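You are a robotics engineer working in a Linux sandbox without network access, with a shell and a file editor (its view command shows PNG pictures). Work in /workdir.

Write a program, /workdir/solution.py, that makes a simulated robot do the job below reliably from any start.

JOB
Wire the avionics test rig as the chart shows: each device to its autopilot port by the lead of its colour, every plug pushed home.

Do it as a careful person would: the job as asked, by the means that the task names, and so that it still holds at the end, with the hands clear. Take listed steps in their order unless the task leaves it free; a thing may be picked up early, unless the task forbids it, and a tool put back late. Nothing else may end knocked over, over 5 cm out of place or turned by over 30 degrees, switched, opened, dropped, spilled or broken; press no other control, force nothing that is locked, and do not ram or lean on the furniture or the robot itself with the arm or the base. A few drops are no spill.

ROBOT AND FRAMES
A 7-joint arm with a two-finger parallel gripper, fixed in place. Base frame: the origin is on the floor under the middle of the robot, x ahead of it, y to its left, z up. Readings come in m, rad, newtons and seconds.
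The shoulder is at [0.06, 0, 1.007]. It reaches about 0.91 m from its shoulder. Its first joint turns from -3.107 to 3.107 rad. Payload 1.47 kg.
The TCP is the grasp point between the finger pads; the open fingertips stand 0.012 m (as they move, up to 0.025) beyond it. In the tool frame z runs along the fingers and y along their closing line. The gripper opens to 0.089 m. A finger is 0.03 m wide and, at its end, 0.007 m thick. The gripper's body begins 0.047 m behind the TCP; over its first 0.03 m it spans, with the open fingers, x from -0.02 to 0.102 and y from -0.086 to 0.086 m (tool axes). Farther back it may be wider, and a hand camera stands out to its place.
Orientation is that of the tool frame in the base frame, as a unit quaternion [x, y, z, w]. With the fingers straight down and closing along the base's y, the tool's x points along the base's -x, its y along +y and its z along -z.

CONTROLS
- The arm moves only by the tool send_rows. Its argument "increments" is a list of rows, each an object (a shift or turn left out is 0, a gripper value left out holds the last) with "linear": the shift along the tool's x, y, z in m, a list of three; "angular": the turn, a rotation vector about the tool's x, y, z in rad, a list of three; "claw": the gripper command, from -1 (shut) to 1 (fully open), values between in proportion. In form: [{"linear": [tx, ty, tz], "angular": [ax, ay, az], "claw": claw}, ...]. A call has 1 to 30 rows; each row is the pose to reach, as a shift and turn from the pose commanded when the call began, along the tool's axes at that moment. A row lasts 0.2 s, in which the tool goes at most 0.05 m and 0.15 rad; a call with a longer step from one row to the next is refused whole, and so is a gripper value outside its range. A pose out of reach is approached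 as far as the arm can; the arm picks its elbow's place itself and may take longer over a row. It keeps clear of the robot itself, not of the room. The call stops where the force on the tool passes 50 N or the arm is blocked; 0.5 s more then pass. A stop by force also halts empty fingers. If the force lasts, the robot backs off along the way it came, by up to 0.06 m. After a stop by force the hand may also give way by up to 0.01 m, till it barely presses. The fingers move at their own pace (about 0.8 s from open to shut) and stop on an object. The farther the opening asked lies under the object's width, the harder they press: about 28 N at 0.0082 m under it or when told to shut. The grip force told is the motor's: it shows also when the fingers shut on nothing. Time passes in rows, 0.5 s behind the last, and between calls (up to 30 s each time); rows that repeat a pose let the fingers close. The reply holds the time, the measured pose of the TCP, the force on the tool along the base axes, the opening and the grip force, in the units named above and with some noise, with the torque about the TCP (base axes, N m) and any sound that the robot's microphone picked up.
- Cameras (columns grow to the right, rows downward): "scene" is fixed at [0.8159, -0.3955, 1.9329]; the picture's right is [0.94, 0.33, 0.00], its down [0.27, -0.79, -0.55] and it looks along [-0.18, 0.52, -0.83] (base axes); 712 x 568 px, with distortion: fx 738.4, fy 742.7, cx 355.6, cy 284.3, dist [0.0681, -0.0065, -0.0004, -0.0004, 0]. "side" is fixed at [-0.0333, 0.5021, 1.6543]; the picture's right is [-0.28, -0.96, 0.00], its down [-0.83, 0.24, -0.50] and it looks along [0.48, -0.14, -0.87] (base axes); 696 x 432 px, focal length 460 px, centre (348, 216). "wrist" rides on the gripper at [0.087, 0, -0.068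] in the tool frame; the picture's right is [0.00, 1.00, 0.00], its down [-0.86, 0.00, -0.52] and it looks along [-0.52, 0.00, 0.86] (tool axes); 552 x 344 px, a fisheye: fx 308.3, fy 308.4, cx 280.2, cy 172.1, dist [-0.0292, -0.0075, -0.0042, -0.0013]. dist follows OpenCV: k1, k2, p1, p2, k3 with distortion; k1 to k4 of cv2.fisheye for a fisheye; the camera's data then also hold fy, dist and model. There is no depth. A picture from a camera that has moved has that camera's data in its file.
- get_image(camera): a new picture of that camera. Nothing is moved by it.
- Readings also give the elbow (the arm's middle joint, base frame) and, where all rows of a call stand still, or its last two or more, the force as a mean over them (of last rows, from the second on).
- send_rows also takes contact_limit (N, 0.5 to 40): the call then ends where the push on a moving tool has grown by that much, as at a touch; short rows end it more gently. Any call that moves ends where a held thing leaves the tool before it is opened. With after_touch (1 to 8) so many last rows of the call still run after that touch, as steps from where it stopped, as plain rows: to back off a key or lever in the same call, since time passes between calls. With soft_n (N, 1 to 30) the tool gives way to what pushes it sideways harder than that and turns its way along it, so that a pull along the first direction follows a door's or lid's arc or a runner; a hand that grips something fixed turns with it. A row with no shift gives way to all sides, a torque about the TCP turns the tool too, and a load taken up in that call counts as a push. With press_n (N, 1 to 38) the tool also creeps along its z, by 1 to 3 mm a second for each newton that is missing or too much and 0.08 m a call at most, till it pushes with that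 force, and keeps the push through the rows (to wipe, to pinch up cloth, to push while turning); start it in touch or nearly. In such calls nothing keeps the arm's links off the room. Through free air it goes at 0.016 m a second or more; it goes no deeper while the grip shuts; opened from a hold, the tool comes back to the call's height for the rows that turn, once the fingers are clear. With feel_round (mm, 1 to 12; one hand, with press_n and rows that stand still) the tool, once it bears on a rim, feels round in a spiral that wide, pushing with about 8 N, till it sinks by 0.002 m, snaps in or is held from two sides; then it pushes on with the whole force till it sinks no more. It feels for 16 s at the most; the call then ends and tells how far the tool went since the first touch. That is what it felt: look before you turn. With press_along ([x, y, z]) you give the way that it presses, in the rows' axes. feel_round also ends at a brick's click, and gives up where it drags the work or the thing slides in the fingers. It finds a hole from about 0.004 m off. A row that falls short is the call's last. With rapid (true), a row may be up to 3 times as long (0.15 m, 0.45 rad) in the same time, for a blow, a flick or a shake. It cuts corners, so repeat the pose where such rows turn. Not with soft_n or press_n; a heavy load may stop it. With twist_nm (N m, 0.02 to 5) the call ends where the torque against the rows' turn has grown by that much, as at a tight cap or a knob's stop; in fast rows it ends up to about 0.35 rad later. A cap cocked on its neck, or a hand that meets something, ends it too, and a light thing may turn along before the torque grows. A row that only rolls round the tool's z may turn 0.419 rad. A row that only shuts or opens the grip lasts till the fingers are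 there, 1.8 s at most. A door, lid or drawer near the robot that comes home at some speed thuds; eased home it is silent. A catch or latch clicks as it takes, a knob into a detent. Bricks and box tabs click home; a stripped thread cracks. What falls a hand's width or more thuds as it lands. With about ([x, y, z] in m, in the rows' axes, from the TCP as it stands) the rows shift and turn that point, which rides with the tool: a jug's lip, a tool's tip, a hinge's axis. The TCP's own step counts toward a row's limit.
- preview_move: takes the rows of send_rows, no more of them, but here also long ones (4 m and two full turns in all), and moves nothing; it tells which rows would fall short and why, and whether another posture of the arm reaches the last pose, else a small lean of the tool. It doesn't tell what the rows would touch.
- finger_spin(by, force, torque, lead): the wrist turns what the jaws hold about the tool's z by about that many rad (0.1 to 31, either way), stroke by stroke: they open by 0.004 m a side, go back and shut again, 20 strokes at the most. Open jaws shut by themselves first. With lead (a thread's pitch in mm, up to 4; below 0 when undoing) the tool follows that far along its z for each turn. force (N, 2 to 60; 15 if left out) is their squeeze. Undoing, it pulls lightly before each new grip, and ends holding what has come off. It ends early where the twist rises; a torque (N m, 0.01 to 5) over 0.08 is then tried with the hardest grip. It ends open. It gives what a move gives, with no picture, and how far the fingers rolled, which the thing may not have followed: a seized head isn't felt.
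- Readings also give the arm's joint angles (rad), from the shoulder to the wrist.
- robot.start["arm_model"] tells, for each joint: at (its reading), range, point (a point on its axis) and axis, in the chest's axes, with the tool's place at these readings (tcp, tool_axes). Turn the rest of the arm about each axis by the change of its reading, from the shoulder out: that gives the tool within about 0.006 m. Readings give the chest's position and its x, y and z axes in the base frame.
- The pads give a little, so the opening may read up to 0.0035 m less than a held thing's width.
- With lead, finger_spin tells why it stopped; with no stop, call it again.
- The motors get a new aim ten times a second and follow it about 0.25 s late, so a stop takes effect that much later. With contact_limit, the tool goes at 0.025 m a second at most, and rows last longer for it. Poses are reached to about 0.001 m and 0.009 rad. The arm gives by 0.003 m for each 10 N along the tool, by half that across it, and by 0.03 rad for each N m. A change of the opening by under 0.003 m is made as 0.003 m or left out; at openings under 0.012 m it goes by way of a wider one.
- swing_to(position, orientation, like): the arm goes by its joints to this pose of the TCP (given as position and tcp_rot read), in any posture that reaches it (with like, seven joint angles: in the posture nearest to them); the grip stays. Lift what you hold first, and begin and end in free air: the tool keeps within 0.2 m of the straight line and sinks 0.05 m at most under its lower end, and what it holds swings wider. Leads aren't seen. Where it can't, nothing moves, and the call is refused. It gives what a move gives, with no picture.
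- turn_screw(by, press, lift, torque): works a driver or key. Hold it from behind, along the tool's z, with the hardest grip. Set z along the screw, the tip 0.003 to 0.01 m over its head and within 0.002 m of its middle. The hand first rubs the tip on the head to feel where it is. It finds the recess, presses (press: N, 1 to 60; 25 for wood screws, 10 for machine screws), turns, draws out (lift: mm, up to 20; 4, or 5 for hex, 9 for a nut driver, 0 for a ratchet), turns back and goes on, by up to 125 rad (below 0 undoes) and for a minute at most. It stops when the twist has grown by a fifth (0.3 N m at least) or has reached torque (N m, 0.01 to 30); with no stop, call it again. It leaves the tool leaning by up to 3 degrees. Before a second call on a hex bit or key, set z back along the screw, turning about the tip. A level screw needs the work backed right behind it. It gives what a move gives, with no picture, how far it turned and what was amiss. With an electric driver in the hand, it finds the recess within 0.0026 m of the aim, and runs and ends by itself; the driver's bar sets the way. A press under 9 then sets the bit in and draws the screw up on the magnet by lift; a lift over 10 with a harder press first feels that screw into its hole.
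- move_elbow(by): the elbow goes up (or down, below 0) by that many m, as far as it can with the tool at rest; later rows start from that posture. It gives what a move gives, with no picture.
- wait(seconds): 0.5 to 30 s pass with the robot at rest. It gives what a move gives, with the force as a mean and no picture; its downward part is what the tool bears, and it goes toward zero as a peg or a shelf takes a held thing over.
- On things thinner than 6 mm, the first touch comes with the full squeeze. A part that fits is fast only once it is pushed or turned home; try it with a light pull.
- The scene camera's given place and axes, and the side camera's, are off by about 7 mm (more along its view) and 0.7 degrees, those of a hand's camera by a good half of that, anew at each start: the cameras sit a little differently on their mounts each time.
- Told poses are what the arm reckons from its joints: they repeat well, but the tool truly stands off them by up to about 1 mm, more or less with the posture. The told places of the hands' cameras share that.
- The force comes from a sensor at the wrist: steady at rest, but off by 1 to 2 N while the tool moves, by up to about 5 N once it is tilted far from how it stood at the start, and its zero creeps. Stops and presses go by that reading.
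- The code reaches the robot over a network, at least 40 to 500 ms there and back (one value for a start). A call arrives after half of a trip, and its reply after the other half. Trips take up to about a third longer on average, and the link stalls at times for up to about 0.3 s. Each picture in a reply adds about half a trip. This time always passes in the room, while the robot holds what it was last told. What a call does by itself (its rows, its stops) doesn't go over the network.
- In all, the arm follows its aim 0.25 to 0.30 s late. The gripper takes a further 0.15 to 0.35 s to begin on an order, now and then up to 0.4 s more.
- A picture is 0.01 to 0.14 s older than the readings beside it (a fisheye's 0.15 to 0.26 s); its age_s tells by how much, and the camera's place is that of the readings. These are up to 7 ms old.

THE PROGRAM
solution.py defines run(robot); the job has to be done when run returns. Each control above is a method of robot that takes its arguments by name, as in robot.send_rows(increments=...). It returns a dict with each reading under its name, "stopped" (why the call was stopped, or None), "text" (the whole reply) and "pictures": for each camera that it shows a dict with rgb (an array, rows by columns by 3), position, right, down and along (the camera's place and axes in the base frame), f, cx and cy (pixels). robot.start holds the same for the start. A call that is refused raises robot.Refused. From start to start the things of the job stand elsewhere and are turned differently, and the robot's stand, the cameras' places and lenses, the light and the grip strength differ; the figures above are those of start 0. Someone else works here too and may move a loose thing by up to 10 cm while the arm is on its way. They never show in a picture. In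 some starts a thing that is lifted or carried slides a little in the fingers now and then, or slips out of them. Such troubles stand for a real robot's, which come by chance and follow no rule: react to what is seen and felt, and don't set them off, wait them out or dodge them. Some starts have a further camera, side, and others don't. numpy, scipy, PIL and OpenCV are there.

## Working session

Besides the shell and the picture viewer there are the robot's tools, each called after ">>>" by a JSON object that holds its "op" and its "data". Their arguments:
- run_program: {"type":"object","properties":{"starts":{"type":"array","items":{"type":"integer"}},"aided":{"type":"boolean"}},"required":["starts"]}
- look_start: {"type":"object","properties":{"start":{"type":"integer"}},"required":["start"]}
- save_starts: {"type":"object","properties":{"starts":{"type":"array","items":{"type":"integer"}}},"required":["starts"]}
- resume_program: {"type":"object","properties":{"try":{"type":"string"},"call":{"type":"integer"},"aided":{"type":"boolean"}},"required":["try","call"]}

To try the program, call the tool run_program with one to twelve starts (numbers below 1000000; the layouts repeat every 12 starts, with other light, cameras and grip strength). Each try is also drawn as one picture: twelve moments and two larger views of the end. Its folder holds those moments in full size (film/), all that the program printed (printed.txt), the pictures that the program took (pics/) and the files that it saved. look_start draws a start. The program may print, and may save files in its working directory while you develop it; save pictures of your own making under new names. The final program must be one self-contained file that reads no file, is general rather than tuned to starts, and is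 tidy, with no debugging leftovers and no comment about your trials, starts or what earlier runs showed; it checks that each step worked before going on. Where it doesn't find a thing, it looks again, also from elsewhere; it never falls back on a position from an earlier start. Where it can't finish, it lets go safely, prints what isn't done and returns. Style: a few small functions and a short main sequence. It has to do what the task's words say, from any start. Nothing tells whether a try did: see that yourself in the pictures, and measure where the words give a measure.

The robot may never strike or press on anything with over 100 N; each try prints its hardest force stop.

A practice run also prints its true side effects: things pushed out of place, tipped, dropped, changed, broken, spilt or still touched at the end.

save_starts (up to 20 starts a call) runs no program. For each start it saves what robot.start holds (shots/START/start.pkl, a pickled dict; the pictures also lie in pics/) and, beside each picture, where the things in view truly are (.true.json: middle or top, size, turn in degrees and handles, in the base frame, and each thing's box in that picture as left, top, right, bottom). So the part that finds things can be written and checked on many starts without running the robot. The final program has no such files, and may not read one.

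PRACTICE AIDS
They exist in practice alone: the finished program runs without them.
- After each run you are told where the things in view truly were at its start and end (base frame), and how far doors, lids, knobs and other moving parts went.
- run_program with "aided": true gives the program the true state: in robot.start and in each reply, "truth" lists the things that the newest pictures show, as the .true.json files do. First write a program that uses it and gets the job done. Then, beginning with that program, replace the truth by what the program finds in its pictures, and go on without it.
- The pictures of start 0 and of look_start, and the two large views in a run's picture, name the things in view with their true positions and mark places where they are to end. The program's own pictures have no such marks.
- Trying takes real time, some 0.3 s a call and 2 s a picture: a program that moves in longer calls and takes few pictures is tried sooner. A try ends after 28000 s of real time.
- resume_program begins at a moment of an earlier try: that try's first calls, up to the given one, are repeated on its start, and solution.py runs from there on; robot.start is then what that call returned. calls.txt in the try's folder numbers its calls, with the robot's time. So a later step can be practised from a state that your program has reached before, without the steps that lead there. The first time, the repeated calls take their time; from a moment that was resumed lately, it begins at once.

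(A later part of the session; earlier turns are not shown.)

>>> {"op": "run_program", "data": {"starts": [0,1,2,3,4,5,6,7,8,9,10,11], "aided": true}}

```text
start 0: the program ran to its end; ended at 752 s after 276 calls; force stops 0; side effects: none; picture: runs/010_start0/film.png
truly, at the start (base frame, m): orange lead middle [0.664, 0.128, 0.732]; orange plug middle [0.542, 0.259, 0.736], turned 43.0 degrees; orange plug middle [0.785, -0.004, 0.736], turned -137.0 degrees; yellow lead middle [0.671, 0.258, 0.732]; yellow plug middle [0.568, 0.404, 0.736], turned 35.0 degrees; yellow plug middle [0.775, 0.112, 0.736], turned -145.0 degrees; purple lead middle [0.618, 0.115, 0.732]; purple plug middle [0.493, 0.244, 0.736], turned 44.0 degrees; purple plug middle [0.741, -0.014, 0.736], turned -136.0 degrees; white lead middle [0.365, 0.435, 0.732]; white plug middle [0.24, 0.564, 0.736], turned 44.0 degrees; white plug middle [0.49, 0.307, 0.736], turned -136.0 degrees; blue lead middle [0.291, 0.455, 0.732]; blue plug middle [0.172, 0.588, 0.736], turned 42.0 degrees; blue plug middle [0.411, 0.321, 0.736], turned -138.0 degrees; green lead middle [0.481, 0.444, 0.732]
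truly, at the end (base frame, m): orange lead middle [0.378, 0.497, 0.743]; orange plug middle [0.355, 0.631, 0.76], turned -45.0 degrees; orange plug middle [0.512, 0.474, 0.76], turned -45.0 degrees; yellow lead middle [0.427, 0.454, 0.745]; yellow plug middle [0.394, 0.592, 0.76], turned -43.0 degrees; yellow plug middle [0.563, 0.423, 0.76], turned -46.0 degrees; purple lead middle [0.414, 0.443, 0.745]; purple plug middle [0.433, 0.553, 0.76], turned -45.0 degrees; purple plug middle [0.537, 0.448, 0.761], turned -45.0 degrees; white lead middle [0.483, 0.385, 0.744]; white plug middle [0.472, 0.514, 0.76], turned -45.0 degrees; white plug middle [0.614, 0.372, 0.76], turned -46.0 degrees; blue lead middle [0.581, 0.278, 0.745]; blue plug middle [0.589, 0.397, 0.76], turned -45.0 degrees; blue plug middle [0.705, 0.281, 0.76], turned -45.0 degrees; green lead middle [0.635, 0.228, 0.742]
Not done: []
real 4715

start 1: the program ran to its end; ended at 19 s after 11 calls; force stops 0; side effects: none; picture: runs/010_start1/film.png
truly, at the start (base frame, m): orange lead middle [0.748, 0.13, 0.732]; orange plug middle [0.61, 0.245, 0.736], turned 50.0 degrees; orange plug middle [0.886, 0.016, 0.736], turned -130.0 degrees; yellow lead middle [0.669, 0.095, 0.732]; yellow plug middle [0.549, 0.228, 0.736], turned 42.0 degrees; yellow plug middle [0.79, -0.037, 0.736], turned -138.0 degrees; purple lead middle [0.616, 0.04, 0.732]; purple plug middle [0.48, 0.158, 0.736], turned 49.0 degrees; purple plug middle [0.751, -0.077, 0.736], turned -131.0 degrees; white lead middle [0.334, 0.381, 0.732]; white plug middle [0.208, 0.508, 0.736], turned 45.0 degrees; white plug middle [0.461, 0.254, 0.736], turned -135.0 degrees; blue lead middle [0.295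, 0.363, 0.732]; blue plug middle [0.166, 0.487, 0.736], turned 46.0 degrees; blue plug middle [0.424, 0.238, 0.736], turned -134.0 degrees; green lead middle [0.453, 0.432, 0.732]
truly, at the end (base frame, m): orange lead middle [0.748, 0.13, 0.732]; orange plug middle [0.61, 0.245, 0.736], turned 50.0 degrees; orange plug middle [0.886, 0.016, 0.736], turned -130.0 degrees; yellow lead middle [0.669, 0.095, 0.732]; yellow plug middle [0.549, 0.228, 0.736], turned 42.0 degrees; yellow plug middle [0.79, -0.037, 0.736], turned -138.0 degrees; purple lead middle [0.616, 0.04, 0.732]; purple plug middle [0.48, 0.158, 0.736], turned 49.0 degrees; purple plug middle [0.751, -0.077, 0.736], turned -131.0 degrees; white lead middle [0.334, 0.381, 0.732]; white plug middle [0.208, 0.508, 0.736], turned 45.0 degrees; white plug middle [0.461, 0.254, 0.736], turned -135.0 degrees; blue lead middle [0.295, 0.363, 0.732]; blue plug middle [0.166, 0.487, 0.736], turned 46.0 degrees; blue plug middle [0.424, 0.238, 0.736], turned -134.0 degrees; green lead middle [0.453, 0.432, 0.732]
Traceback (most recent call last):
  File "solution.py", line 736, in run
    try: _run(_Robot(robot))
         ~~~~^^^^^^^^^^^^^^^
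  File "solution.py", line 675, in run
    measure_rig(hand)
    ~~~~~~~~~~~^^^^^^
  File "solution.py", line 724, in g
    try: r = f(*a, **k)
             ~^^^^^^^^^
  File "solution.py", line 436, in measure_rig
    hand.frame, hand.mount = fit_rig(pictures, hand.frame, hand.mount, spread, 0.007)
                             ~~~~~~~^^^^^^^^^^^^^^^^^^^^^^^^^^^^^^^^^^^^^^^^^^^^^^^^^
  File "solution.py", line 724, in g
    try: r = f(*a, **k)
             ~^^^^^^^^^
  File "solution.py", line 162, in fit_rig
    raise Failed("the rig's labels are not where they were")
<run_path>.Failed: the rig's labels are not where they were

real 77

start 2: the program ran to its end; ended at 20 s after 11 calls; force stops 0; side effects: none; picture: runs/010_start2/film.png
truly, at the start (base frame, m): orange lead middle [0.556, -0.276, 0.732]; orange plug middle [0.552, -0.096, 0.736], turned 1.0 degrees; orange plug middle [0.559, -0.455, 0.736], turned -179.0 degrees; yellow lead middle [0.673, -0.239, 0.732]; yellow plug middle [0.671, -0.059, 0.736], turned 1.0 degrees; yellow plug middle [0.675, -0.418, 0.736], turned -179.0 degrees; purple lead middle [0.51, -0.283, 0.732]; purple plug middle [0.509, -0.104, 0.736], turned 0.0 degrees; purple plug middle [0.511, -0.462, 0.736], turned -180.0 degrees; white lead middle [0.641, 0.12, 0.733]; white plug middle [0.675, 0.296, 0.736], turned -11.0 degrees; white plug middle [0.607, -0.056, 0.736], turned 169.0 degrees; blue lead middle [0.548, 0.179, 0.733]; blue plug middle [0.544, 0.357, 0.736], turned 0.0 degrees; blue plug middle [0.549, 0.001, 0.736], turned 178.0 degrees; green lead middle [0.645, 0.19, 0.733]
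truly, at the end (base frame, m): orange lead middle [0.556, -0.276, 0.732]; orange plug middle [0.552, -0.096, 0.736], turned 1.0 degrees; orange plug middle [0.559, -0.455, 0.736], turned -179.0 degrees; yellow lead middle [0.673, -0.239, 0.732]; yellow plug middle [0.671, -0.059, 0.736], turned 1.0 degrees; yellow plug middle [0.675, -0.418, 0.736], turned -179.0 degrees; purple lead middle [0.51, -0.283, 0.732]; purple plug middle [0.509, -0.104, 0.736], turned 0.0 degrees; purple plug middle [0.511, -0.462, 0.736], turned -180.0 degrees; white lead middle [0.641, 0.12, 0.733]; white plug middle [0.675, 0.296, 0.736], turned -11.0 degrees; white plug middle [0.607, -0.056, 0.736], turned 169.0 degrees; blue lead middle [0.548, 0.179, 0.733]; blue plug middle [0.544, 0.357, 0.736], turned 0.0 degrees; blue plug middle [0.549, 0.001, 0.736], turned 178.0 degrees; green lead middle [0.645, 0.19, 0.733]
Traceback (most recent call last):
  File "solution.py", line 736, in run
    try: _run(_Robot(robot))
         ~~~~^^^^^^^^^^^^^^^
  File "solution.py", line 675, in run
    measure_rig(hand)
    ~~~~~~~~~~~^^^^^^
  File "solution.py", line 724, in g
    try: r = f(*a, **k)
             ~^^^^^^^^^
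  File "solution.py", line 436, in measure_rig
    hand.frame, hand.mount = fit_rig(pictures, hand.frame, hand.mount, spread, 0.007)
                             ~~~~~~~^^^^^^^^^^^^^^^^^^^^^^^^^^^^^^^^^^^^^^^^^^^^^^^^^
  File "solution.py", line 724, in g
    try: r = f(*a, **k)
             ~^^^^^^^^^
  File "solution.py", line 162, in fit_rig
    raise Failed("the rig's labels are not where they were")
<run_path>.Failed: the rig's labels are not where they were

real 78

start 3: the program ran to its end; ended at 396 s after 165 calls; force stops 0; side effects: rig orange lead b is still touched; picture: runs/010_start3/film.png
truly, at the start (base frame, m): orange lead middle [0.413, -0.257, 0.732]; orange plug middle [0.414, -0.078, 0.736], turned 0.0 degrees; orange plug middle [0.412, -0.436, 0.736], turned 180.0 degrees; yellow lead middle [0.507, -0.279, 0.732]; yellow plug middle [0.481, -0.102, 0.736], turned 8.0 degrees; yellow plug middle [0.532, -0.457, 0.736], turned -172.0 degrees; purple lead middle [0.362, -0.265, 0.732]; purple plug middle [0.357, -0.085, 0.736], turned 2.0 degrees; purple plug middle [0.367, -0.444, 0.736], turned -178.0 degrees; white lead middle [0.414, 0.195, 0.732]; white plug middle [0.422, 0.374, 0.736], turned -3.0 degrees; white plug middle [0.406, 0.016, 0.736], turned 177.0 degrees; blue lead middle [0.352, 0.163, 0.732]; blue plug middle [0.358, 0.342, 0.736], turned -2.0 degrees; blue plug middle [0.346, -0.017, 0.736], turned 178.0 degrees; green lead middle [0.532, 0.086, 0.732]
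truly, at the end (base frame, m): orange lead middle [0.466, 0.177, 0.738]; orange plug middle [0.547, 0.295, 0.76], turned -89.0 degrees; orange plug middle [0.539, 0.07, 0.739], turned -92.0 degrees; yellow lead middle [0.484, -0.18, 0.732]; yellow plug middle [0.493, -0.014, 0.736], turned -20.0 degrees; yellow plug middle [0.518, -0.348, 0.736], turned -173.0 degrees; purple lead middle [0.362, -0.265, 0.732]; purple plug middle [0.357, -0.085, 0.736], turned 2.0 degrees; purple plug middle [0.367, -0.444, 0.736], turned -178.0 degrees; white lead middle [0.414, 0.195, 0.732]; white plug middle [0.422, 0.374, 0.736], turned -3.0 degrees; white plug middle [0.406, 0.016, 0.736], turned 178.0 degrees; blue lead middle [0.352, 0.163, 0.732]; blue plug middle [0.358, 0.342, 0.736], turned -2.0 degrees; blue plug middle [0.346, -0.017, 0.736], turned 178.0 degrees; green lead middle [0.456, -0.186, 0.744]
the plug has slipped out of the fingers
row 1 steps farther than a row can; nothing moved
.py", line 687, in run
    let_go(hand)
    ~~~~~~^^^^^^
  File "solution.py", line 724, in g
    try: r = f(*a, **k)
             ~^^^^^^^^^
  File "solution.py", line 571, in let_go
    hand.go((x, y, max(z, 0.11), yaw, tilt), (min(x, -0.06), y, max(z, 0.15), yaw, tilt), step=0.025)
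    ~~~~~~~^^^^^^^^^^^^^^^^^^^^^^^^^^^^^^^^^^^^^^^^^^^^^^^^^^^^^^^^^^^^^^^^^^^^^^^^^^^^^^^^^^^^^^^^^^
  File "solution.py", line 366, in go
    stopped = self.read(self.robot.send_rows(increments=rows, **limits), [self.aim] + part)
                        ~~~~~~~~~~~~~~~~~~~~^^^^^^^^^^^^^^^^^^^^^^^^^^^
  File "solution.py", line 702, in call
    rep = f(**kw)
    return self._answer()
           ~~~~~~~~~~~~^^
Refused: row 1 steps farther than a row can; nothing moved

real 2524

start 4: the program ran to its end; ended at 887 s after 381 calls; force stops 0; side effects: none; picture: runs/010_start4/film.png
truly, at the start (base frame, m): orange lead middle [0.504, -0.21, 0.732]; orange plug middle [0.506, -0.031, 0.736], turned -1.0 degrees; orange plug middle [0.502, -0.389, 0.736], turned 179.0 degrees; yellow lead middle [0.638, -0.21, 0.732]; yellow plug middle [0.649, -0.031, 0.736], turned -3.0 degrees; yellow plug middle [0.628, -0.389, 0.736], turned 177.0 degrees; purple lead middle [0.456, -0.221, 0.732]; purple plug middle [0.454, -0.041, 0.736], turned 1.0 degrees; purple plug middle [0.458, -0.4, 0.736], turned -179.0 degrees; white lead middle [0.518, 0.242, 0.732]; white plug middle [0.516, 0.421, 0.736], turned 0.0 degrees; white plug middle [0.519, 0.063, 0.736], turned -180.0 degrees; blue lead middle [0.458, 0.197, 0.732]; blue plug middle [0.446, 0.376, 0.736], turned 4.0 degrees; blue plug middle [0.471, 0.018, 0.736], turned -176.0 degrees; green lead middle [0.64, 0.232, 0.732]
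truly, at the end (base frame, m): orange lead middle [0.545, 0.238, 0.734]; orange plug middle [0.638, 0.36, 0.74], turned -93.0 degrees; orange plug middle [0.518, 0.065, 0.736], turned 169.0 degrees; yellow lead middle [0.573, 0.168, 0.743]; yellow plug middle [0.647, 0.29, 0.76], turned -89.0 degrees; yellow plug middle [0.647, 0.052, 0.76], turned -91.0 degrees; purple lead middle [0.556, 0.17, 0.745]; purple plug middle [0.647, 0.235, 0.76], turned -90.0 degrees; purple plug middle [0.646, 0.087, 0.76], turned -90.0 degrees; white lead middle [0.564, 0.084, 0.743]; white plug middle [0.647, 0.18, 0.76], turned -90.0 degrees; white plug middle [0.647, -0.021, 0.76], turned -90.0 degrees; blue lead middle [0.557, -0.063, 0.745]; blue plug middle [0.647, 0.015, 0.76], turned -90.0 degrees; blue plug middle [0.647, -0.15, 0.76], turned -90.0 degrees; green lead middle [0.559, -0.134, 0.742]
the plug has slipped out of the fingers
the orange plug does not go into AILERON
the orange plug does not go into AILERON
row 1 steps farther than a row can; nothing moved
.py", line 687, in run
    let_go(hand)
    ~~~~~~^^^^^^
  File "solution.py", line 724, in g
    try: r = f(*a, **k)
             ~^^^^^^^^^
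  File "solution.py", line 571, in let_go
    hand.go((x, y, max(z, 0.11), yaw, tilt), (min(x, -0.06), y, max(z, 0.15), yaw, tilt), step=0.025)
    ~~~~~~~^^^^^^^^^^^^^^^^^^^^^^^^^^^^^^^^^^^^^^^^^^^^^^^^^^^^^^^^^^^^^^^^^^^^^^^^^^^^^^^^^^^^^^^^^^
  File "solution.py", line 366, in go
    stopped = self.read(self.robot.send_rows(increments=rows, **limits), [self.aim] + part)
                        ~~~~~~~~~~~~~~~~~~~~^^^^^^^^^^^^^^^^^^^^^^^^^^^
  File "solution.py", line 702, in call
    rep = f(**kw)
    return self._answer()
           ~~~~~~~~~~~~^^
Refused: row 1 steps farther than a row can; nothing moved

real 5664

start 5: the program ran to its end; ended at 782 s after 316 calls; force stops 0; side effects: none; picture: runs/010_start5/film.png
truly, at the start (base frame, m): orange lead middle [0.419, -0.172, 0.732]; orange plug middle [0.419, 0.008, 0.736], turned 0.0 degrees; orange plug middle [0.42, -0.351, 0.736], turned -180.0 degrees; yellow lead middle [0.482, -0.165, 0.732]; yellow plug middle [0.489, 0.014, 0.736], turned -2.0 degrees; yellow plug middle [0.475, -0.344, 0.736], turned 178.0 degrees; purple lead middle [0.357, -0.157, 0.732]; purple plug middle [0.36, 0.022, 0.736], turned -1.0 degrees; purple plug middle [0.354, -0.336, 0.736], turned 179.0 degrees; white lead middle [0.418, 0.287, 0.732]; white plug middle [0.419, 0.466, 0.736], turned 0.0 degrees; white plug middle [0.417, 0.107, 0.736], turned 180.0 degrees; blue lead middle [0.346, 0.287, 0.732]; blue plug middle [0.345, 0.466, 0.736], turned 0.0 degrees; blue plug middle [0.347, 0.108, 0.736], turned -180.0 degrees; green lead middle [0.519, 0.268, 0.732]
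truly, at the end (base frame, m): orange lead middle [0.468, 0.287, 0.744]; orange plug middle [0.547, 0.395, 0.76], turned -90.0 degrees; orange plug middle [0.547, 0.173, 0.76], turned -90.0 degrees; yellow lead middle [0.473, 0.219, 0.743]; yellow plug middle [0.547, 0.34, 0.76], turned -89.0 degrees; yellow plug middle [0.546, 0.102, 0.76], turned -91.0 degrees; purple lead middle [0.413, 0.222, 0.738]; purple plug middle [0.547, 0.285, 0.76], turned -90.0 degrees; purple plug middle [0.426, 0.096, 0.736], turned -117.0 degrees; white lead middle [0.464, 0.131, 0.743]; white plug middle [0.547, 0.23, 0.76], turned -90.0 degrees; white plug middle [0.547, 0.03, 0.76], turned -90.0 degrees; blue lead middle [0.334, 0.286, 0.732]; blue plug middle [0.345, 0.466, 0.736], turned 0.0 degrees; blue plug middle [0.345, 0.105, 0.736], turned -172.0 degrees; green lead middle [0.458, -0.088, 0.743]
the purple plug does not go into RUDDER
the purple plug does not go into 2
.py", line 687, in run
    let_go(hand)
    ~~~~~~^^^^^^
  File "solution.py", line 724, in g
    try: r = f(*a, **k)
             ~^^^^^^^^^
  File "solution.py", line 571, in let_go
    hand.go((x, y, max(z, 0.11), yaw, tilt), (min(x, -0.06), y, max(z, 0.15), yaw, tilt), step=0.025)
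    ~~~~~~~^^^^^^^^^^^^^^^^^^^^^^^^^^^^^^^^^^^^^^^^^^^^^^^^^^^^^^^^^^^^^^^^^^^^^^^^^^^^^^^^^^^^^^^^^^
  File "solution.py", line 366, in go
    stopped = self.read(self.robot.send_rows(increments=rows, **limits), [self.aim] + part)
                        ~~~~~~~~~~~~~~~~~~~~^^^^^^^^^^^^^^^^^^^^^^^^^^^
  File "solution.py", line 702, in call
    rep = f(**kw)
    return self._answer()
           ~~~~~~~~~~~~^^
Refused: row 1 steps farther than a row can; nothing moved

real 4977

start 6: the program ran to its end; ended at 595 s after 266 calls; force stops 0; side effects: none; picture: runs/010_start6/film.png
truly, at the start (base frame, m): orange lead middle [0.177, -0.541, 0.732]; orange plug middle [0.302, -0.412, 0.736], turned -44.0 degrees; orange plug middle [0.053, -0.669, 0.736], turned 136.0 degrees; yellow lead middle [0.238, -0.643, 0.732]; yellow plug middle [0.371, -0.523, 0.736], turned -48.0 degrees; yellow plug middle [0.104, -0.763, 0.736], turned 132.0 degrees; purple lead middle [0.139, -0.52, 0.732]; purple plug middle [0.261, -0.388, 0.736], turned -43.0 degrees; purple plug middle [0.018, -0.651, 0.736], turned 137.0 degrees; white lead middle [0.478, -0.237, 0.732]; white plug middle [0.603, -0.108, 0.736], turned -44.0 degrees; white plug middle [0.353, -0.365, 0.736], turned 136.0 degrees; blue lead middle [0.47, -0.182, 0.732]; blue plug middle [0.593, -0.052, 0.736], turned -43.0 degrees; blue plug middle [0.347, -0.313, 0.736], turned 137.0 degrees; green lead middle [0.606, -0.305, 0.732]
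truly, at the end (base frame, m): orange lead middle [0.526, -0.279, 0.745]; orange plug middle [0.665, -0.249, 0.76], turned -132.0 degrees; orange plug middle [0.509, -0.405, 0.761], turned -135.0 degrees; yellow lead middle [0.239, -0.643, 0.732]; yellow plug middle [0.373, -0.521, 0.736], turned -48.0 degrees; yellow plug middle [0.104, -0.763, 0.736], turned 132.0 degrees; purple lead middle [0.477, -0.309, 0.745]; purple plug middle [0.588, -0.327, 0.76], turned -135.0 degrees; purple plug middle [0.484, -0.431, 0.76], turned -135.0 degrees; white lead middle [0.478, -0.237, 0.732]; white plug middle [0.603, -0.108, 0.736], turned -44.0 degrees; white plug middle [0.353, -0.365, 0.736], turned 136.0 degrees; blue lead middle [0.311, -0.437, 0.74]; blue plug middle [0.387, -0.277, 0.736], turned -36.0 degrees; blue plug middle [0.316, -0.599, 0.76], turned -135.0 degrees; green lead middle [0.265, -0.524, 0.742]
the green plug does not lie right in the fingers
the yellow plug does not lie right in the fingers
the yellow plug is hemmed in
the yellow plug is not where it was
it found no way there; nothing moved
the yellow plug is not where it was
it found no way there; nothing moved
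it found no way there; nothing moved
Not done: ['ELEVATOR', 'MOTOR', '3', '4', '5']
real 3399

start 7: the program ran to its end; ended at 899 s after 360 calls; force stops 1, the hardest at 54 N; side effects: none; picture: runs/010_start7/film.png
truly, at the start (base frame, m): orange lead middle [0.599, 0.128, 0.732]; orange plug middle [0.471, 0.253, 0.736], turned 45.0 degrees; orange plug middle [0.726, 0.002, 0.736], turned -135.0 degrees; yellow lead middle [0.683, 0.231, 0.732]; yellow plug middle [0.544, 0.355, 0.736], turned 52.0 degrees; yellow plug middle [0.828, 0.136, 0.736], turned -128.0 degrees; purple lead middle [0.555, 0.109, 0.732]; purple plug middle [0.425, 0.233, 0.736], turned 46.0 degrees; purple plug middle [0.684, -0.015, 0.736], turned -134.0 degrees; white lead middle [0.277, 0.452, 0.732]; white plug middle [0.151, 0.58, 0.736], turned 45.0 degrees; white plug middle [0.403, 0.325, 0.736], turned -135.0 degrees; blue lead middle [0.223, 0.431, 0.732]; blue plug middle [0.107, 0.567, 0.736], turned 41.0 degrees; blue plug middle [0.341, 0.295, 0.736], turned -139.0 degrees; green lead middle [0.403, 0.458, 0.732]
truly, at the end (base frame, m): orange lead middle [0.305, 0.499, 0.744]; orange plug middle [0.284, 0.631, 0.76], turned -45.0 degrees; orange plug middle [0.441, 0.474, 0.76], turned -45.0 degrees; yellow lead middle [0.369, 0.442, 0.745]; yellow plug middle [0.323, 0.59, 0.76], turned -41.0 degrees; yellow plug middle [0.492, 0.423, 0.76], turned -45.0 degrees; purple lead middle [0.345, 0.442, 0.744]; purple plug middle [0.362, 0.553, 0.76], turned -45.0 degrees; purple plug middle [0.467, 0.448, 0.76], turned -45.0 degrees; white lead middle [0.413, 0.384, 0.742]; white plug middle [0.4, 0.514, 0.76], turned -45.0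 degrees; white plug middle [0.543, 0.372, 0.76], turned -45.0 degrees; blue lead middle [0.51, 0.278, 0.744]; blue plug middle [0.518, 0.398, 0.76], turned -45.0 degrees; blue plug middle [0.634, 0.281, 0.76], turned -45.0 degrees; green lead middle [0.558, 0.236, 0.741]
the green lead is caught
the green lead is caught
the green lead is caught
Not done: []
real 5677

start 8: the program ran to its end; ended at 720 s after 308 calls; force stops 0; side effects: none; picture: runs/010_start8/film.png
truly, at the start (base frame, m): orange lead middle [0.56, -0.268, 0.732]; orange plug middle [0.568, -0.089, 0.736], turned -3.0 degrees; orange plug middle [0.552, -0.447, 0.736], turned 177.0 degrees; yellow lead middle [0.7, -0.284, 0.732]; yellow plug middle [0.688, -0.102, 0.736], turned 8.0 degrees; yellow plug middle [0.738, -0.457, 0.736], turned -172.0 degrees; purple lead middle [0.506, -0.288, 0.732]; purple plug middle [0.497, -0.109, 0.736], turned 3.0 degrees; purple plug middle [0.516, -0.467, 0.736], turned -177.0 degrees; white lead middle [0.563, 0.177, 0.732]; white plug middle [0.562, 0.356, 0.736], turned 0.0 degrees; white plug middle [0.565, -0.002, 0.736], turned -180.0 degrees; blue lead middle [0.498, 0.193, 0.732]; blue plug middle [0.498, 0.372, 0.736], turned 0.0 degrees; blue plug middle [0.498, 0.014, 0.736], turned 180.0 degrees; green lead middle [0.687, 0.203, 0.732]
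truly, at the end (base frame, m): orange lead middle [0.619, 0.182, 0.743]; orange plug middle [0.697, 0.295, 0.76], turned -89.0 degrees; orange plug middle [0.697, 0.073, 0.76], turned -90.0 degrees; yellow lead middle [0.625, 0.11, 0.743]; yellow plug middle [0.697, 0.24, 0.76], turned -89.0 degrees; yellow plug middle [0.697, 0.001, 0.76], turned -90.0 degrees; purple lead middle [0.605, 0.117, 0.744]; purple plug middle [0.697, 0.186, 0.76], turned -90.0 degrees; purple plug middle [0.697, 0.037, 0.759], turned -90.0 degrees; white lead middle [0.614, 0.03, 0.743]; white plug middle [0.697, 0.13, 0.76], turned -90.0 degrees; white plug middle [0.697, -0.071, 0.76], turned -90.0 degrees; blue lead middle [0.609, -0.098, 0.746]; blue plug middle [0.697, -0.035, 0.76], turned -90.0 degrees; blue plug middle [0.696, -0.198, 0.76], turned -95.0 degrees; green lead middle [0.611, -0.181, 0.744]
Not done: []
real 4776

start 9: the program ran to its end; ended at 819 s after 371 calls; force stops 0; side effects: none; picture: runs/010_start9/film.png
truly, at the start (base frame, m): orange lead middle [0.553, -0.273, 0.732]; orange plug middle [0.55, -0.093, 0.736], turned 1.0 degrees; orange plug middle [0.556, -0.452, 0.736], turned -179.0 degrees; yellow lead middle [0.631, -0.244, 0.732]; yellow plug middle [0.666, -0.068, 0.736], turned -11.0 degrees; yellow plug middle [0.597, -0.42, 0.736], turned 169.0 degrees; purple lead middle [0.515, -0.249, 0.732]; purple plug middle [0.51, -0.069, 0.736], turned 2.0 degrees; purple plug middle [0.521, -0.428, 0.736], turned -178.0 degrees; white lead middle [0.561, 0.187, 0.732]; white plug middle [0.558, 0.366, 0.736], turned 1.0 degrees; white plug middle [0.564, 0.008, 0.736], turned -179.0 degrees; blue lead middle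 [0.559, 0.116, 0.737]; blue plug middle [0.539, 0.295, 0.736], turned 8.0 degrees; blue plug middle [0.59, -0.059, 0.736], turned -172.0 degrees; green lead middle [0.672, 0.211, 0.732]
truly, at the end (base frame, m): orange lead middle [0.618, 0.189, 0.747]; orange plug middle [0.697, 0.295, 0.76], turned -90.0 degrees; orange plug middle [0.697, 0.073, 0.761], turned -90.0 degrees; yellow lead middle [0.623, 0.119, 0.744]; yellow plug middle [0.697, 0.24, 0.76], turned -90.0 degrees; yellow plug middle [0.697, 0.001, 0.76], turned -90.0 degrees; purple lead middle [0.606, 0.117, 0.744]; purple plug middle [0.697, 0.185, 0.76], turned -90.0 degrees; purple plug middle [0.697, 0.037, 0.76], turned -90.0 degrees; white lead middle [0.616, 0.039, 0.742]; white plug middle [0.696, 0.129, 0.76], turned -86.0 degrees; white plug middle [0.697, -0.071, 0.76], turned -91.0 degrees; blue lead middle [0.612, -0.124, 0.752]; blue plug middle [0.697, -0.035, 0.76], turned -90.0 degrees; blue plug middle [0.697, -0.2, 0.759], turned -90.0 degrees; green lead middle [0.61, -0.186, 0.744]
the blue plug does not go into RADIO
the orange plug is hemmed in
Not done: []
real 5353

start 10: the program ran to its end; ended at 955 s after 348 calls; force stops 0; side effects: none; picture: runs/010_start10/film.png
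truly, at the start (base frame, m): orange lead middle [0.219, -0.5, 0.732]; orange plug middle [0.377, -0.414, 0.736], turned -61.0 degrees; orange plug middle [0.062, -0.585, 0.736], turned 119.0 degrees; yellow lead middle [0.216, -0.504, 0.733]; yellow plug middle [0.323, -0.376, 0.736], turned -58.0 degrees; yellow plug middle [0.114, -0.636, 0.736], turned 123.0 degrees; purple lead middle [0.166, -0.418, 0.732]; purple plug middle [0.298, -0.297, 0.736], turned -48.0 degrees; purple plug middle [0.034, -0.539, 0.736], turned 132.0 degrees; white lead middle [0.514, -0.149, 0.732]; white plug middle [0.64, -0.022, 0.736], turned -45.0 degrees; white plug middle [0.387, -0.275, 0.736], turned 135.0 degrees; blue lead middle [0.48, -0.124, 0.732]; blue plug middle [0.6, 0.009, 0.736], turned -42.0 degrees; blue plug middle [0.36, -0.257, 0.736], turned 138.0 degrees; green lead middle [0.571, -0.219, 0.732]
truly, at the end (base frame, m): orange lead middle [0.532, -0.205, 0.743]; orange plug middle [0.666, -0.178, 0.76], turned -135.0 degrees; orange plug middle [0.509, -0.335, 0.76], turned -135.0 degrees; yellow lead middle [0.502, -0.27, 0.749]; yellow plug middle [0.627, -0.217, 0.76], turned 45.0 degrees; yellow plug middle [0.458, -0.386, 0.76], turned 44.0 degrees; purple lead middle [0.489, -0.236, 0.741]; purple plug middle [0.588, -0.256, 0.76], turned -135.0 degrees; purple plug middle [0.484, -0.361, 0.76], turned -135.0 degrees; white lead middle [0.422, -0.304, 0.744]; white plug middle [0.549, -0.295, 0.76], turned -135.0 degrees; white plug middle [0.407, -0.437, 0.76], turned -135.0 degrees; blue lead middle [0.32, -0.401, 0.745]; blue plug middle [0.433, -0.412, 0.76], turned -136.0 degrees; blue plug middle [0.316, -0.528, 0.76], turned -135.0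 degrees; green lead middle [0.255, -0.458, 0.744]
the orange plug is hemmed in
something is in the way at the orange plug
something is in the way at the orange plug
the yellow plug does not go into ELEVATOR
Not done: []
real 5903

start 11: the program ran to its end; ended at 717 s after 299 calls; force stops 0; side effects: none; picture: runs/010_start11/film.png
truly, at the start (base frame, m): orange lead middle [0.514, -0.248, 0.732]; orange plug middle [0.518, -0.069, 0.736], turned -1.0 degrees; orange plug middle [0.509, -0.427, 0.736], turned 179.0 degrees; yellow lead middle [0.619, -0.259, 0.732]; yellow plug middle [0.614, -0.079, 0.736], turned 2.0 degrees; yellow plug middle [0.625, -0.438, 0.736], turned -178.0 degrees; purple lead middle [0.459, -0.288, 0.732]; purple plug middle [0.465, -0.109, 0.736], turned -2.0 degrees; purple plug middle [0.452, -0.467, 0.736], turned 178.0 degrees; white lead middle [0.516, 0.198, 0.732]; white plug middle [0.52, 0.377, 0.736], turned -1.0 degrees; white plug middle [0.511, 0.019, 0.736], turned 179.0 degrees; blue lead middle [0.473, 0.154, 0.732]; blue plug middle [0.472, 0.333, 0.736], turned 0.0 degrees; blue plug middle [0.474, -0.025, 0.736], turned -180.0 degrees; green lead middle [0.622, 0.175, 0.732]
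truly, at the end (base frame, m): orange lead middle [0.568, 0.179, 0.744]; orange plug middle [0.647, 0.295, 0.76], turned -88.0 degrees; orange plug middle [0.647, 0.073, 0.76], turned -90.0 degrees; yellow lead middle [0.572, 0.117, 0.743]; yellow plug middle [0.647, 0.24, 0.76], turned -88.0 degrees; yellow plug middle [0.646, 0.001, 0.76], turned -91.0 degrees; purple lead middle [0.556, 0.119, 0.745]; purple plug middle [0.647, 0.185, 0.76], turned -90.0 degrees; purple plug middle [0.647, 0.037, 0.761], turned -90.0 degrees; white lead middle [0.563, 0.031, 0.744]; white plug middle [0.647, 0.13, 0.761], turned -90.0 degrees; white plug middle [0.647, -0.071, 0.76], turned -90.0 degrees; blue lead middle [0.561, -0.104, 0.749]; blue plug middle [0.647, -0.035, 0.76], turned -90.0 degrees; blue plug middle [0.647, -0.2, 0.76], turned -90.0 degrees; green lead middle [0.561, -0.182, 0.742]
Not done: []
real 4683
```

```bash
cd /workdir; python dev/brief.py 010_start{0,3,4,5,6,7}
```

```text
=== 010_start0 [0.5964 0.4068 0.7279 0.7854] [-0.0050 0.0055 0.0005 0.0033 0.0000 0.0004] floor 0.9 z 728.8
21 49s ELEVATOR y(-23,18,81°,1.37) c27 E3 w26.0 down y(-71,53,99°,1.41) c3 S0 w16.1 pull-95,365 [snap x-22]
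51 129s 3 y(-87,8,-81°,1.44) c3 S0 w16.1 pull-87,36 [snap x-22]
66 164s COMPASS g(-69,-59,-105°,1.48) c26 E-3 w26.0 down g(-68,-59,-105°,1.45) c0 S0 w16.1 pull-125,-350 [snap x-23]
92 237s 7 g(-74,34,69°,1.28) c2 S-6 w16.1 pull-80,-108 [snap x-27]
107 275s POWER r(-121,77,-99°,1.47) c0 S0 w16.1 pull-115,-365 [snap x-26]
123 330s 6 r(-99,-6,72°,1.46) c0 S0 w16.1 pull-99,-72 [snap x-21]
138 365s AILERON o(-144,-65,84°,1.41) c0 S0 w16.1 pull-45,330 [snap x-20]
154 419s 1 o(-125,27,-87°,1.42) c27 E6 STOP(stopped in row 1: the hel) w26.0 down o(-105,23,-87°,1.42) c0 S0 w16.1 pull-105,108 [snap x-23]
180 479s 5 w(-146,12,-87°,1.51) c0 S0 w16.1 pull-135,-36 [snap x-23]
195 516s MOTOR w(-154,256,93°,1.51) c2 S0 w16.1 pull-154,165 [snap x-21]
211 556s RUDDER p(-188,-42,87°,1.47) c0 S0 w16.1 pull-185,370 [snap x-19]
228 617s 2 p(-189,8,-84°,1.47) c0 S0 w16.1 pull-189,72 [snap x-22]
244 659s RADIO b(-217,78,-102°,1.46) c0 S0 w16.1 pull-185,-225 [snap x-23]
260 710s 4 b(-171,121,96°,1.47) c0 S0 w16.1 pull-171,0 [snap x-22]
=== 010_start3 [0.5621 -0.0344 0.7313 -0.0000] [-0.0005 0.0008 -0.0014 -0.0070 0.0070 -0.0000] floor -0.9 z 730.4
21 47s COMPASS g(-31,-57,-93°,1.45) c25 E0 w26.1 down g(-94,-120,-93°,1.45) c0 S0 w15.9 pull-125,-230 [snap x-22]
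52 121s 7 g(-76,79,60°,1.45) c5 S0 w15.9 pull-80,-108 [snap x-21]
67 160s ELEVATOR y(-78,-68,90°,1.40) c0 S0 w15.9 pull-75,335 !carry:out of the fingers w0.0@74
79 185s POWER r(-86,15,-93°,1.44) c0 S0 w15.9 pull-155,-305 [snap x-24]
99 244s AILERON o(-145,-45,90°,1.38) c6 S0 w15.9 pull-45,330 [snap x-23]
119 303s 1 o(-100,-10,-114°,1.10) c35 S18 w15.9 down o(-56,15,-111°,1.36) c48 S25 w15.9 down o(-56,51,-114°,1.30) c6 S0 w15.9 pull-80,108 REFUSED row 1 steps farther than a row can; nothing moved !insert:row can; nothing moved w15.9@162 REFUSED row 1 steps farther than a row can; nothing moved !let_go:row can; nothing moved w24.1@163
=== 010_start4 [0.6608 0.0161 0.7296 -0.0031] [0.0014 0.0056 0.0048 0.0013 0.0020 -0.0001] floor 0.5 z 730.1
25 51s ELEVATOR y(-12,-48,87°,1.27) c36 E9 w26.0 down y(-57,-49,87°,1.39) c0 S0 w16.0 pull-55,275 [snap x-25]
55 123s COMPASS g(-23,38,-93°,1.45) c25 E0 w26.0 down g(-57,38,-93°,1.46) c0 S0 w16.0 pull-65,-230 [snap x-21]
85 195s 7 g(-74,77,75°,1.49) c4 S0 w16.0 pull-80,-108 [snap x-22]
105 242s POWER r(-109,11,-93°,1.42) c8 S0 w16.5 pull-145,-305 [snap x-20]
125 298s 3 y(-77,-32,-78°,1.38) c0 S0 w16.0 pull-80,36 [snap x-22]
144 340s 6 r(-148,10,72°,1.43) c30 S12 w16.0 down r(-141,24,99°,1.42) c1 S0 w16.5 pull-141,-72 [snap x-17]
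176 408s AILERON o(-119,-46,81°,1.37) c0 S0 w16.0 pull-115,330 !insert:out of the fingers w0.0@191
196 462s 5 w(-110,-14,-54°,1.48) c0 S0 w16.0 pull-135,-36 [snap x-22]
211 495s MOTOR w(-157,257,93°,1.48) c4 S0 w16.0 pull-157,165 [snap x-25]
227 532s AILERON o(-22,320,15°,1.01) c80 S-6 w16.0 pull-45,330 !insert:not go into AILERON w16.0@240 down
247 575s RADIO b(-189,3,-84°,1.45) c0 S0 w16.0 pull-185,-225 [snap x-22]
265 626s 4 b(-199,115,105°,1.49) c0 S0 w16.0 pull-190,0 [snap x-23]
281 667s RUDDER p(-205,-58,90°,1.51) c0 S0 w16.0 pull-195,370 [snap x-22]
301 732s 2 p(-193,-1,-66°,1.45) c0 S0 w16.0 pull-190,72 [snap x-24]
318 771s AILERON o(-54,342,6°,1.29) c38 S-6 w16.0 pull-55,330 !insert:not go into AILERON w16.0@347 down
356 843s AILERON o(-72,385,21°,1.34) c31 S0 w16.0 pull-75,330 REFUSED row 1 steps farther than a row can; nothing moved !insert:row can; nothing moved w16.0@378 REFUSED row 1 steps farther than a row can; nothing moved !let_go:row can; nothing moved w24.0@379
=== 010_start5 [0.5601 0.0645 0.7276 -0.0025] [-0.0018 -0.0001 0.0038 0.0050 0.0074 0.0027] floor 1.1 z 728.7
25 53s COMPASS g(-46,25,-93°,1.43) c0 S0 w16.3 pull-145,-350 [snap x-23]
46 116s 7 g(-95,16,66°,1.43) c32 S12 w16.0 down g(-84,38,66°,1.47) c4 S0 w16.0 pull-84,-108 [snap x-22]
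76 178s ELEVATOR y(-70,-54,87°,1.35) c0 S0 w16.0 pull-45,365 [snap x-23]
96 238s 3 y(-57,9,-81°,1.36) c0 S0 w16.0 pull-80,36 [snap x-24]
115 279s POWER r(-87,-20,-81°,1.41) c0 S0 w16.0 pull-175,-305 [snap x-22]
135 339s 6 r(-150,12,75°,1.41) c30 S12 w16.0 down r(-140,23,96°,1.39) c4 S0 w16.0 pull-140,-72 [snap x-17]
166 408s AILERON o(-128,-58,96°,1.37) c7 S0 w16.0 pull-135,330 [snap x-22]
183 461s 1 o(-179,38,-99°,1.36) c4 S0 w16.0 pull-179,108 [snap x-21]
200 505s 5 w(-129,-19,-63°,1.49) c0 S0 w16.0 pull-135,-36 [snap x-24]
215 539s MOTOR w(-158,255,93°,1.48) c0 S0 w16.0 pull-158,165 [snap x-23]
231 577s RUDDER p(-200,-43,87°,1.45) c0 S0 w16.0 pull-145,370 !insert:not go into RUDDER w16.0@261 down
268 678s RUDDER p(-68,227,-3°,1.44) c21 S-6 w16.0 pull-65,220 [snap x-26]
284 711s 2 p(-158,-2,-57°,1.44) c0 S0 w16.0 pull-158,72 !insert:not go into 2 w16.0@312 down REFUSED row 1 steps farther than a row can; nothing moved !let_go:row can; nothing moved w23.9@315
=== 010_start6 [0.4419 -0.4923 0.7304 -0.7887] [-0.0011 0.0025 0.0023 -0.0011 0.0015 0.0035] floor 2.8 z 733.2
23 46s COMPASS g(-13,66,-93°,1.46) c29 E-9 !take:right in the fingers w0.0@29
36 68s ELEVATOR y(-27,-74,87°,1.41) c27 E0 !take:right in the fingers w0.0@42
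51 96s POWER r(-87,-19,-84°,1.47) c0 S0 w16.0 pull-85,-305 [snap x-21]
69 142s COMPASS g(-13,64,-93°,1.44) c38 E-6 w26.0 down g(-56,65,-96°,1.46) c0 S0 w16.0 pull-85,-230 [snap x-21]
95 204s 7 g(-81,78,90°,1.47) c0 S0 w16.0 pull-81,-108 [snap x-21]
111 242s ELEVATOR y(-28,-70,87°,1.42) c134 E9 !pick_up:plug is hemmed in w88.8@113
117 253s AILERON o(-155,-44,90°,1.41) c3 S0 w16.0 pull-45,330 [snap x-23]
133 302s 1 o(-116,-5,-117°,1.40) c32 S18 w16.0 down o(-68,6,-111°,1.43) c0 S0 w16.0 pull-80,108 [snap x-26]
159 354s RADIO b(-193,60,-87°,1.45) c0 S0 w16.0 pull-185,-225 [snap x-22]
175 401s 6 r(-121,12,102°,1.48) c0 S0 w16.0 pull-121,-72 [snap x-24]
192 438s RUDDER p(-200,-56,93°,1.48) c0 S0 w16.0 pull-205,370 [snap x-23]
211 498s 2 p(-206,-1,-69°,1.48) c0 S0 w16.0 pull-190,72 [snap x-20]
229 537s ELEVATOR !inspect:not where it was w88.8@231
237 553s ELEVATOR REFUSED it found no way there; nothing moved !inspect:way there; nothing moved w88.8@237
243 562s ELEVATOR !inspect:not where it was w88.8@245
251 578s ELEVATOR REFUSED it found no way there; nothing moved !inspect:way there; nothing moved w88.8@251
257 587s ELEVATOR REFUSED it found no way there; nothing moved !inspect:way there; nothing moved w88.8@257
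=== 010_start7 [0.5257 0.4055 0.7299 0.7846] [-0.0028 -0.0001 0.0002 -0.0009 -0.0013 0.0116] floor -0.3 z 729.6
21 48s ELEVATOR y(-24,-50,96°,1.43) c29 E0 w26.0 down y(-57,-109,93°,1.43) c0 S0 w15.9 pull-165,365 [snap x-22]
50 134s POWER r(-28,73,-96°,1.46) c25 E0 w26.0 down r(-70,81,-96°,1.48) c0 S0 w15.9 pull-75,-305 [snap x-18]
79 212s 3 y(-118,9,-99°,1.39) c27 E-3 w26.0 down y(-99,57,-81°,1.41) c0 S0 w15.9 pull-99,36 [snap x-22]
108 272s COMPASS g(-72,-54,-96°,1.49) c0 S0 w15.9 pull-145,-230 [snap x-21]
124 318s 6 r(-93,-3,87°,1.49) c3 S0 w15.9 pull-93,-72 [snap x-20]
139 351s 7 g(-81,74,75°,1.49) c8 S0 w15.9 pull-81,-108 !carry:green lead is caught w16.4@147 down
154 381s 7 g(-80,49,63°,1.50) c26 S-6 w15.9 pull-80,-108 !carry:green lead is caught w15.9@162 down
169 411s 7 g(-76,45,63°,1.51) c46 S0 w15.9 pull-80,-108 !carry:green lead is caught w16.4@177 down [pop x-85] STOP(stopped in row 6: the for)
188 449s 7 g(-77,42,66°,1.52) c45 S12 w15.9 down g(-68,66,66°,1.48) c32 S-6 w15.9 pull-80,-108 [snap x-26]
218 511s 3 y(-149,-54,-105°,1.41) c2 S-6 w15.9 pull-149,36 [snap x-27]
234 550s 5 w(-145,30,-87°,1.50) c0 S0 w15.9 pull-145,-36 [snap x-20]
249 586s MOTOR w(-158,254,93°,1.51) c0 S0 w15.9 pull-158,165 [snap x-22]
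265 624s AILERON o(-184,-75,78°,1.44) c33 S-6 w15.9 pull-145,330 [snap x-29]
281 677s 1 o(-178,42,-99°,1.43) c0 S0 w15.9 pull-178,108 [snap x-22]
297 715s RUDDER p(-200,-49,90°,1.50) c0 S0 w15.9 pull-165,370 [snap x-20]
313 771s 2 p(-167,2,-69°,1.49) c0 S0 w15.9 pull-167,72 [snap x-20]
328 808s RADIO b(-210,54,-105°,1.47) c0 S0 w15.9 pull-195,-225 [snap x-21]
344 859s 4 b(-181,119,99°,1.50) c0 S0 w15.9 pull-181,0 [snap x-20]
```

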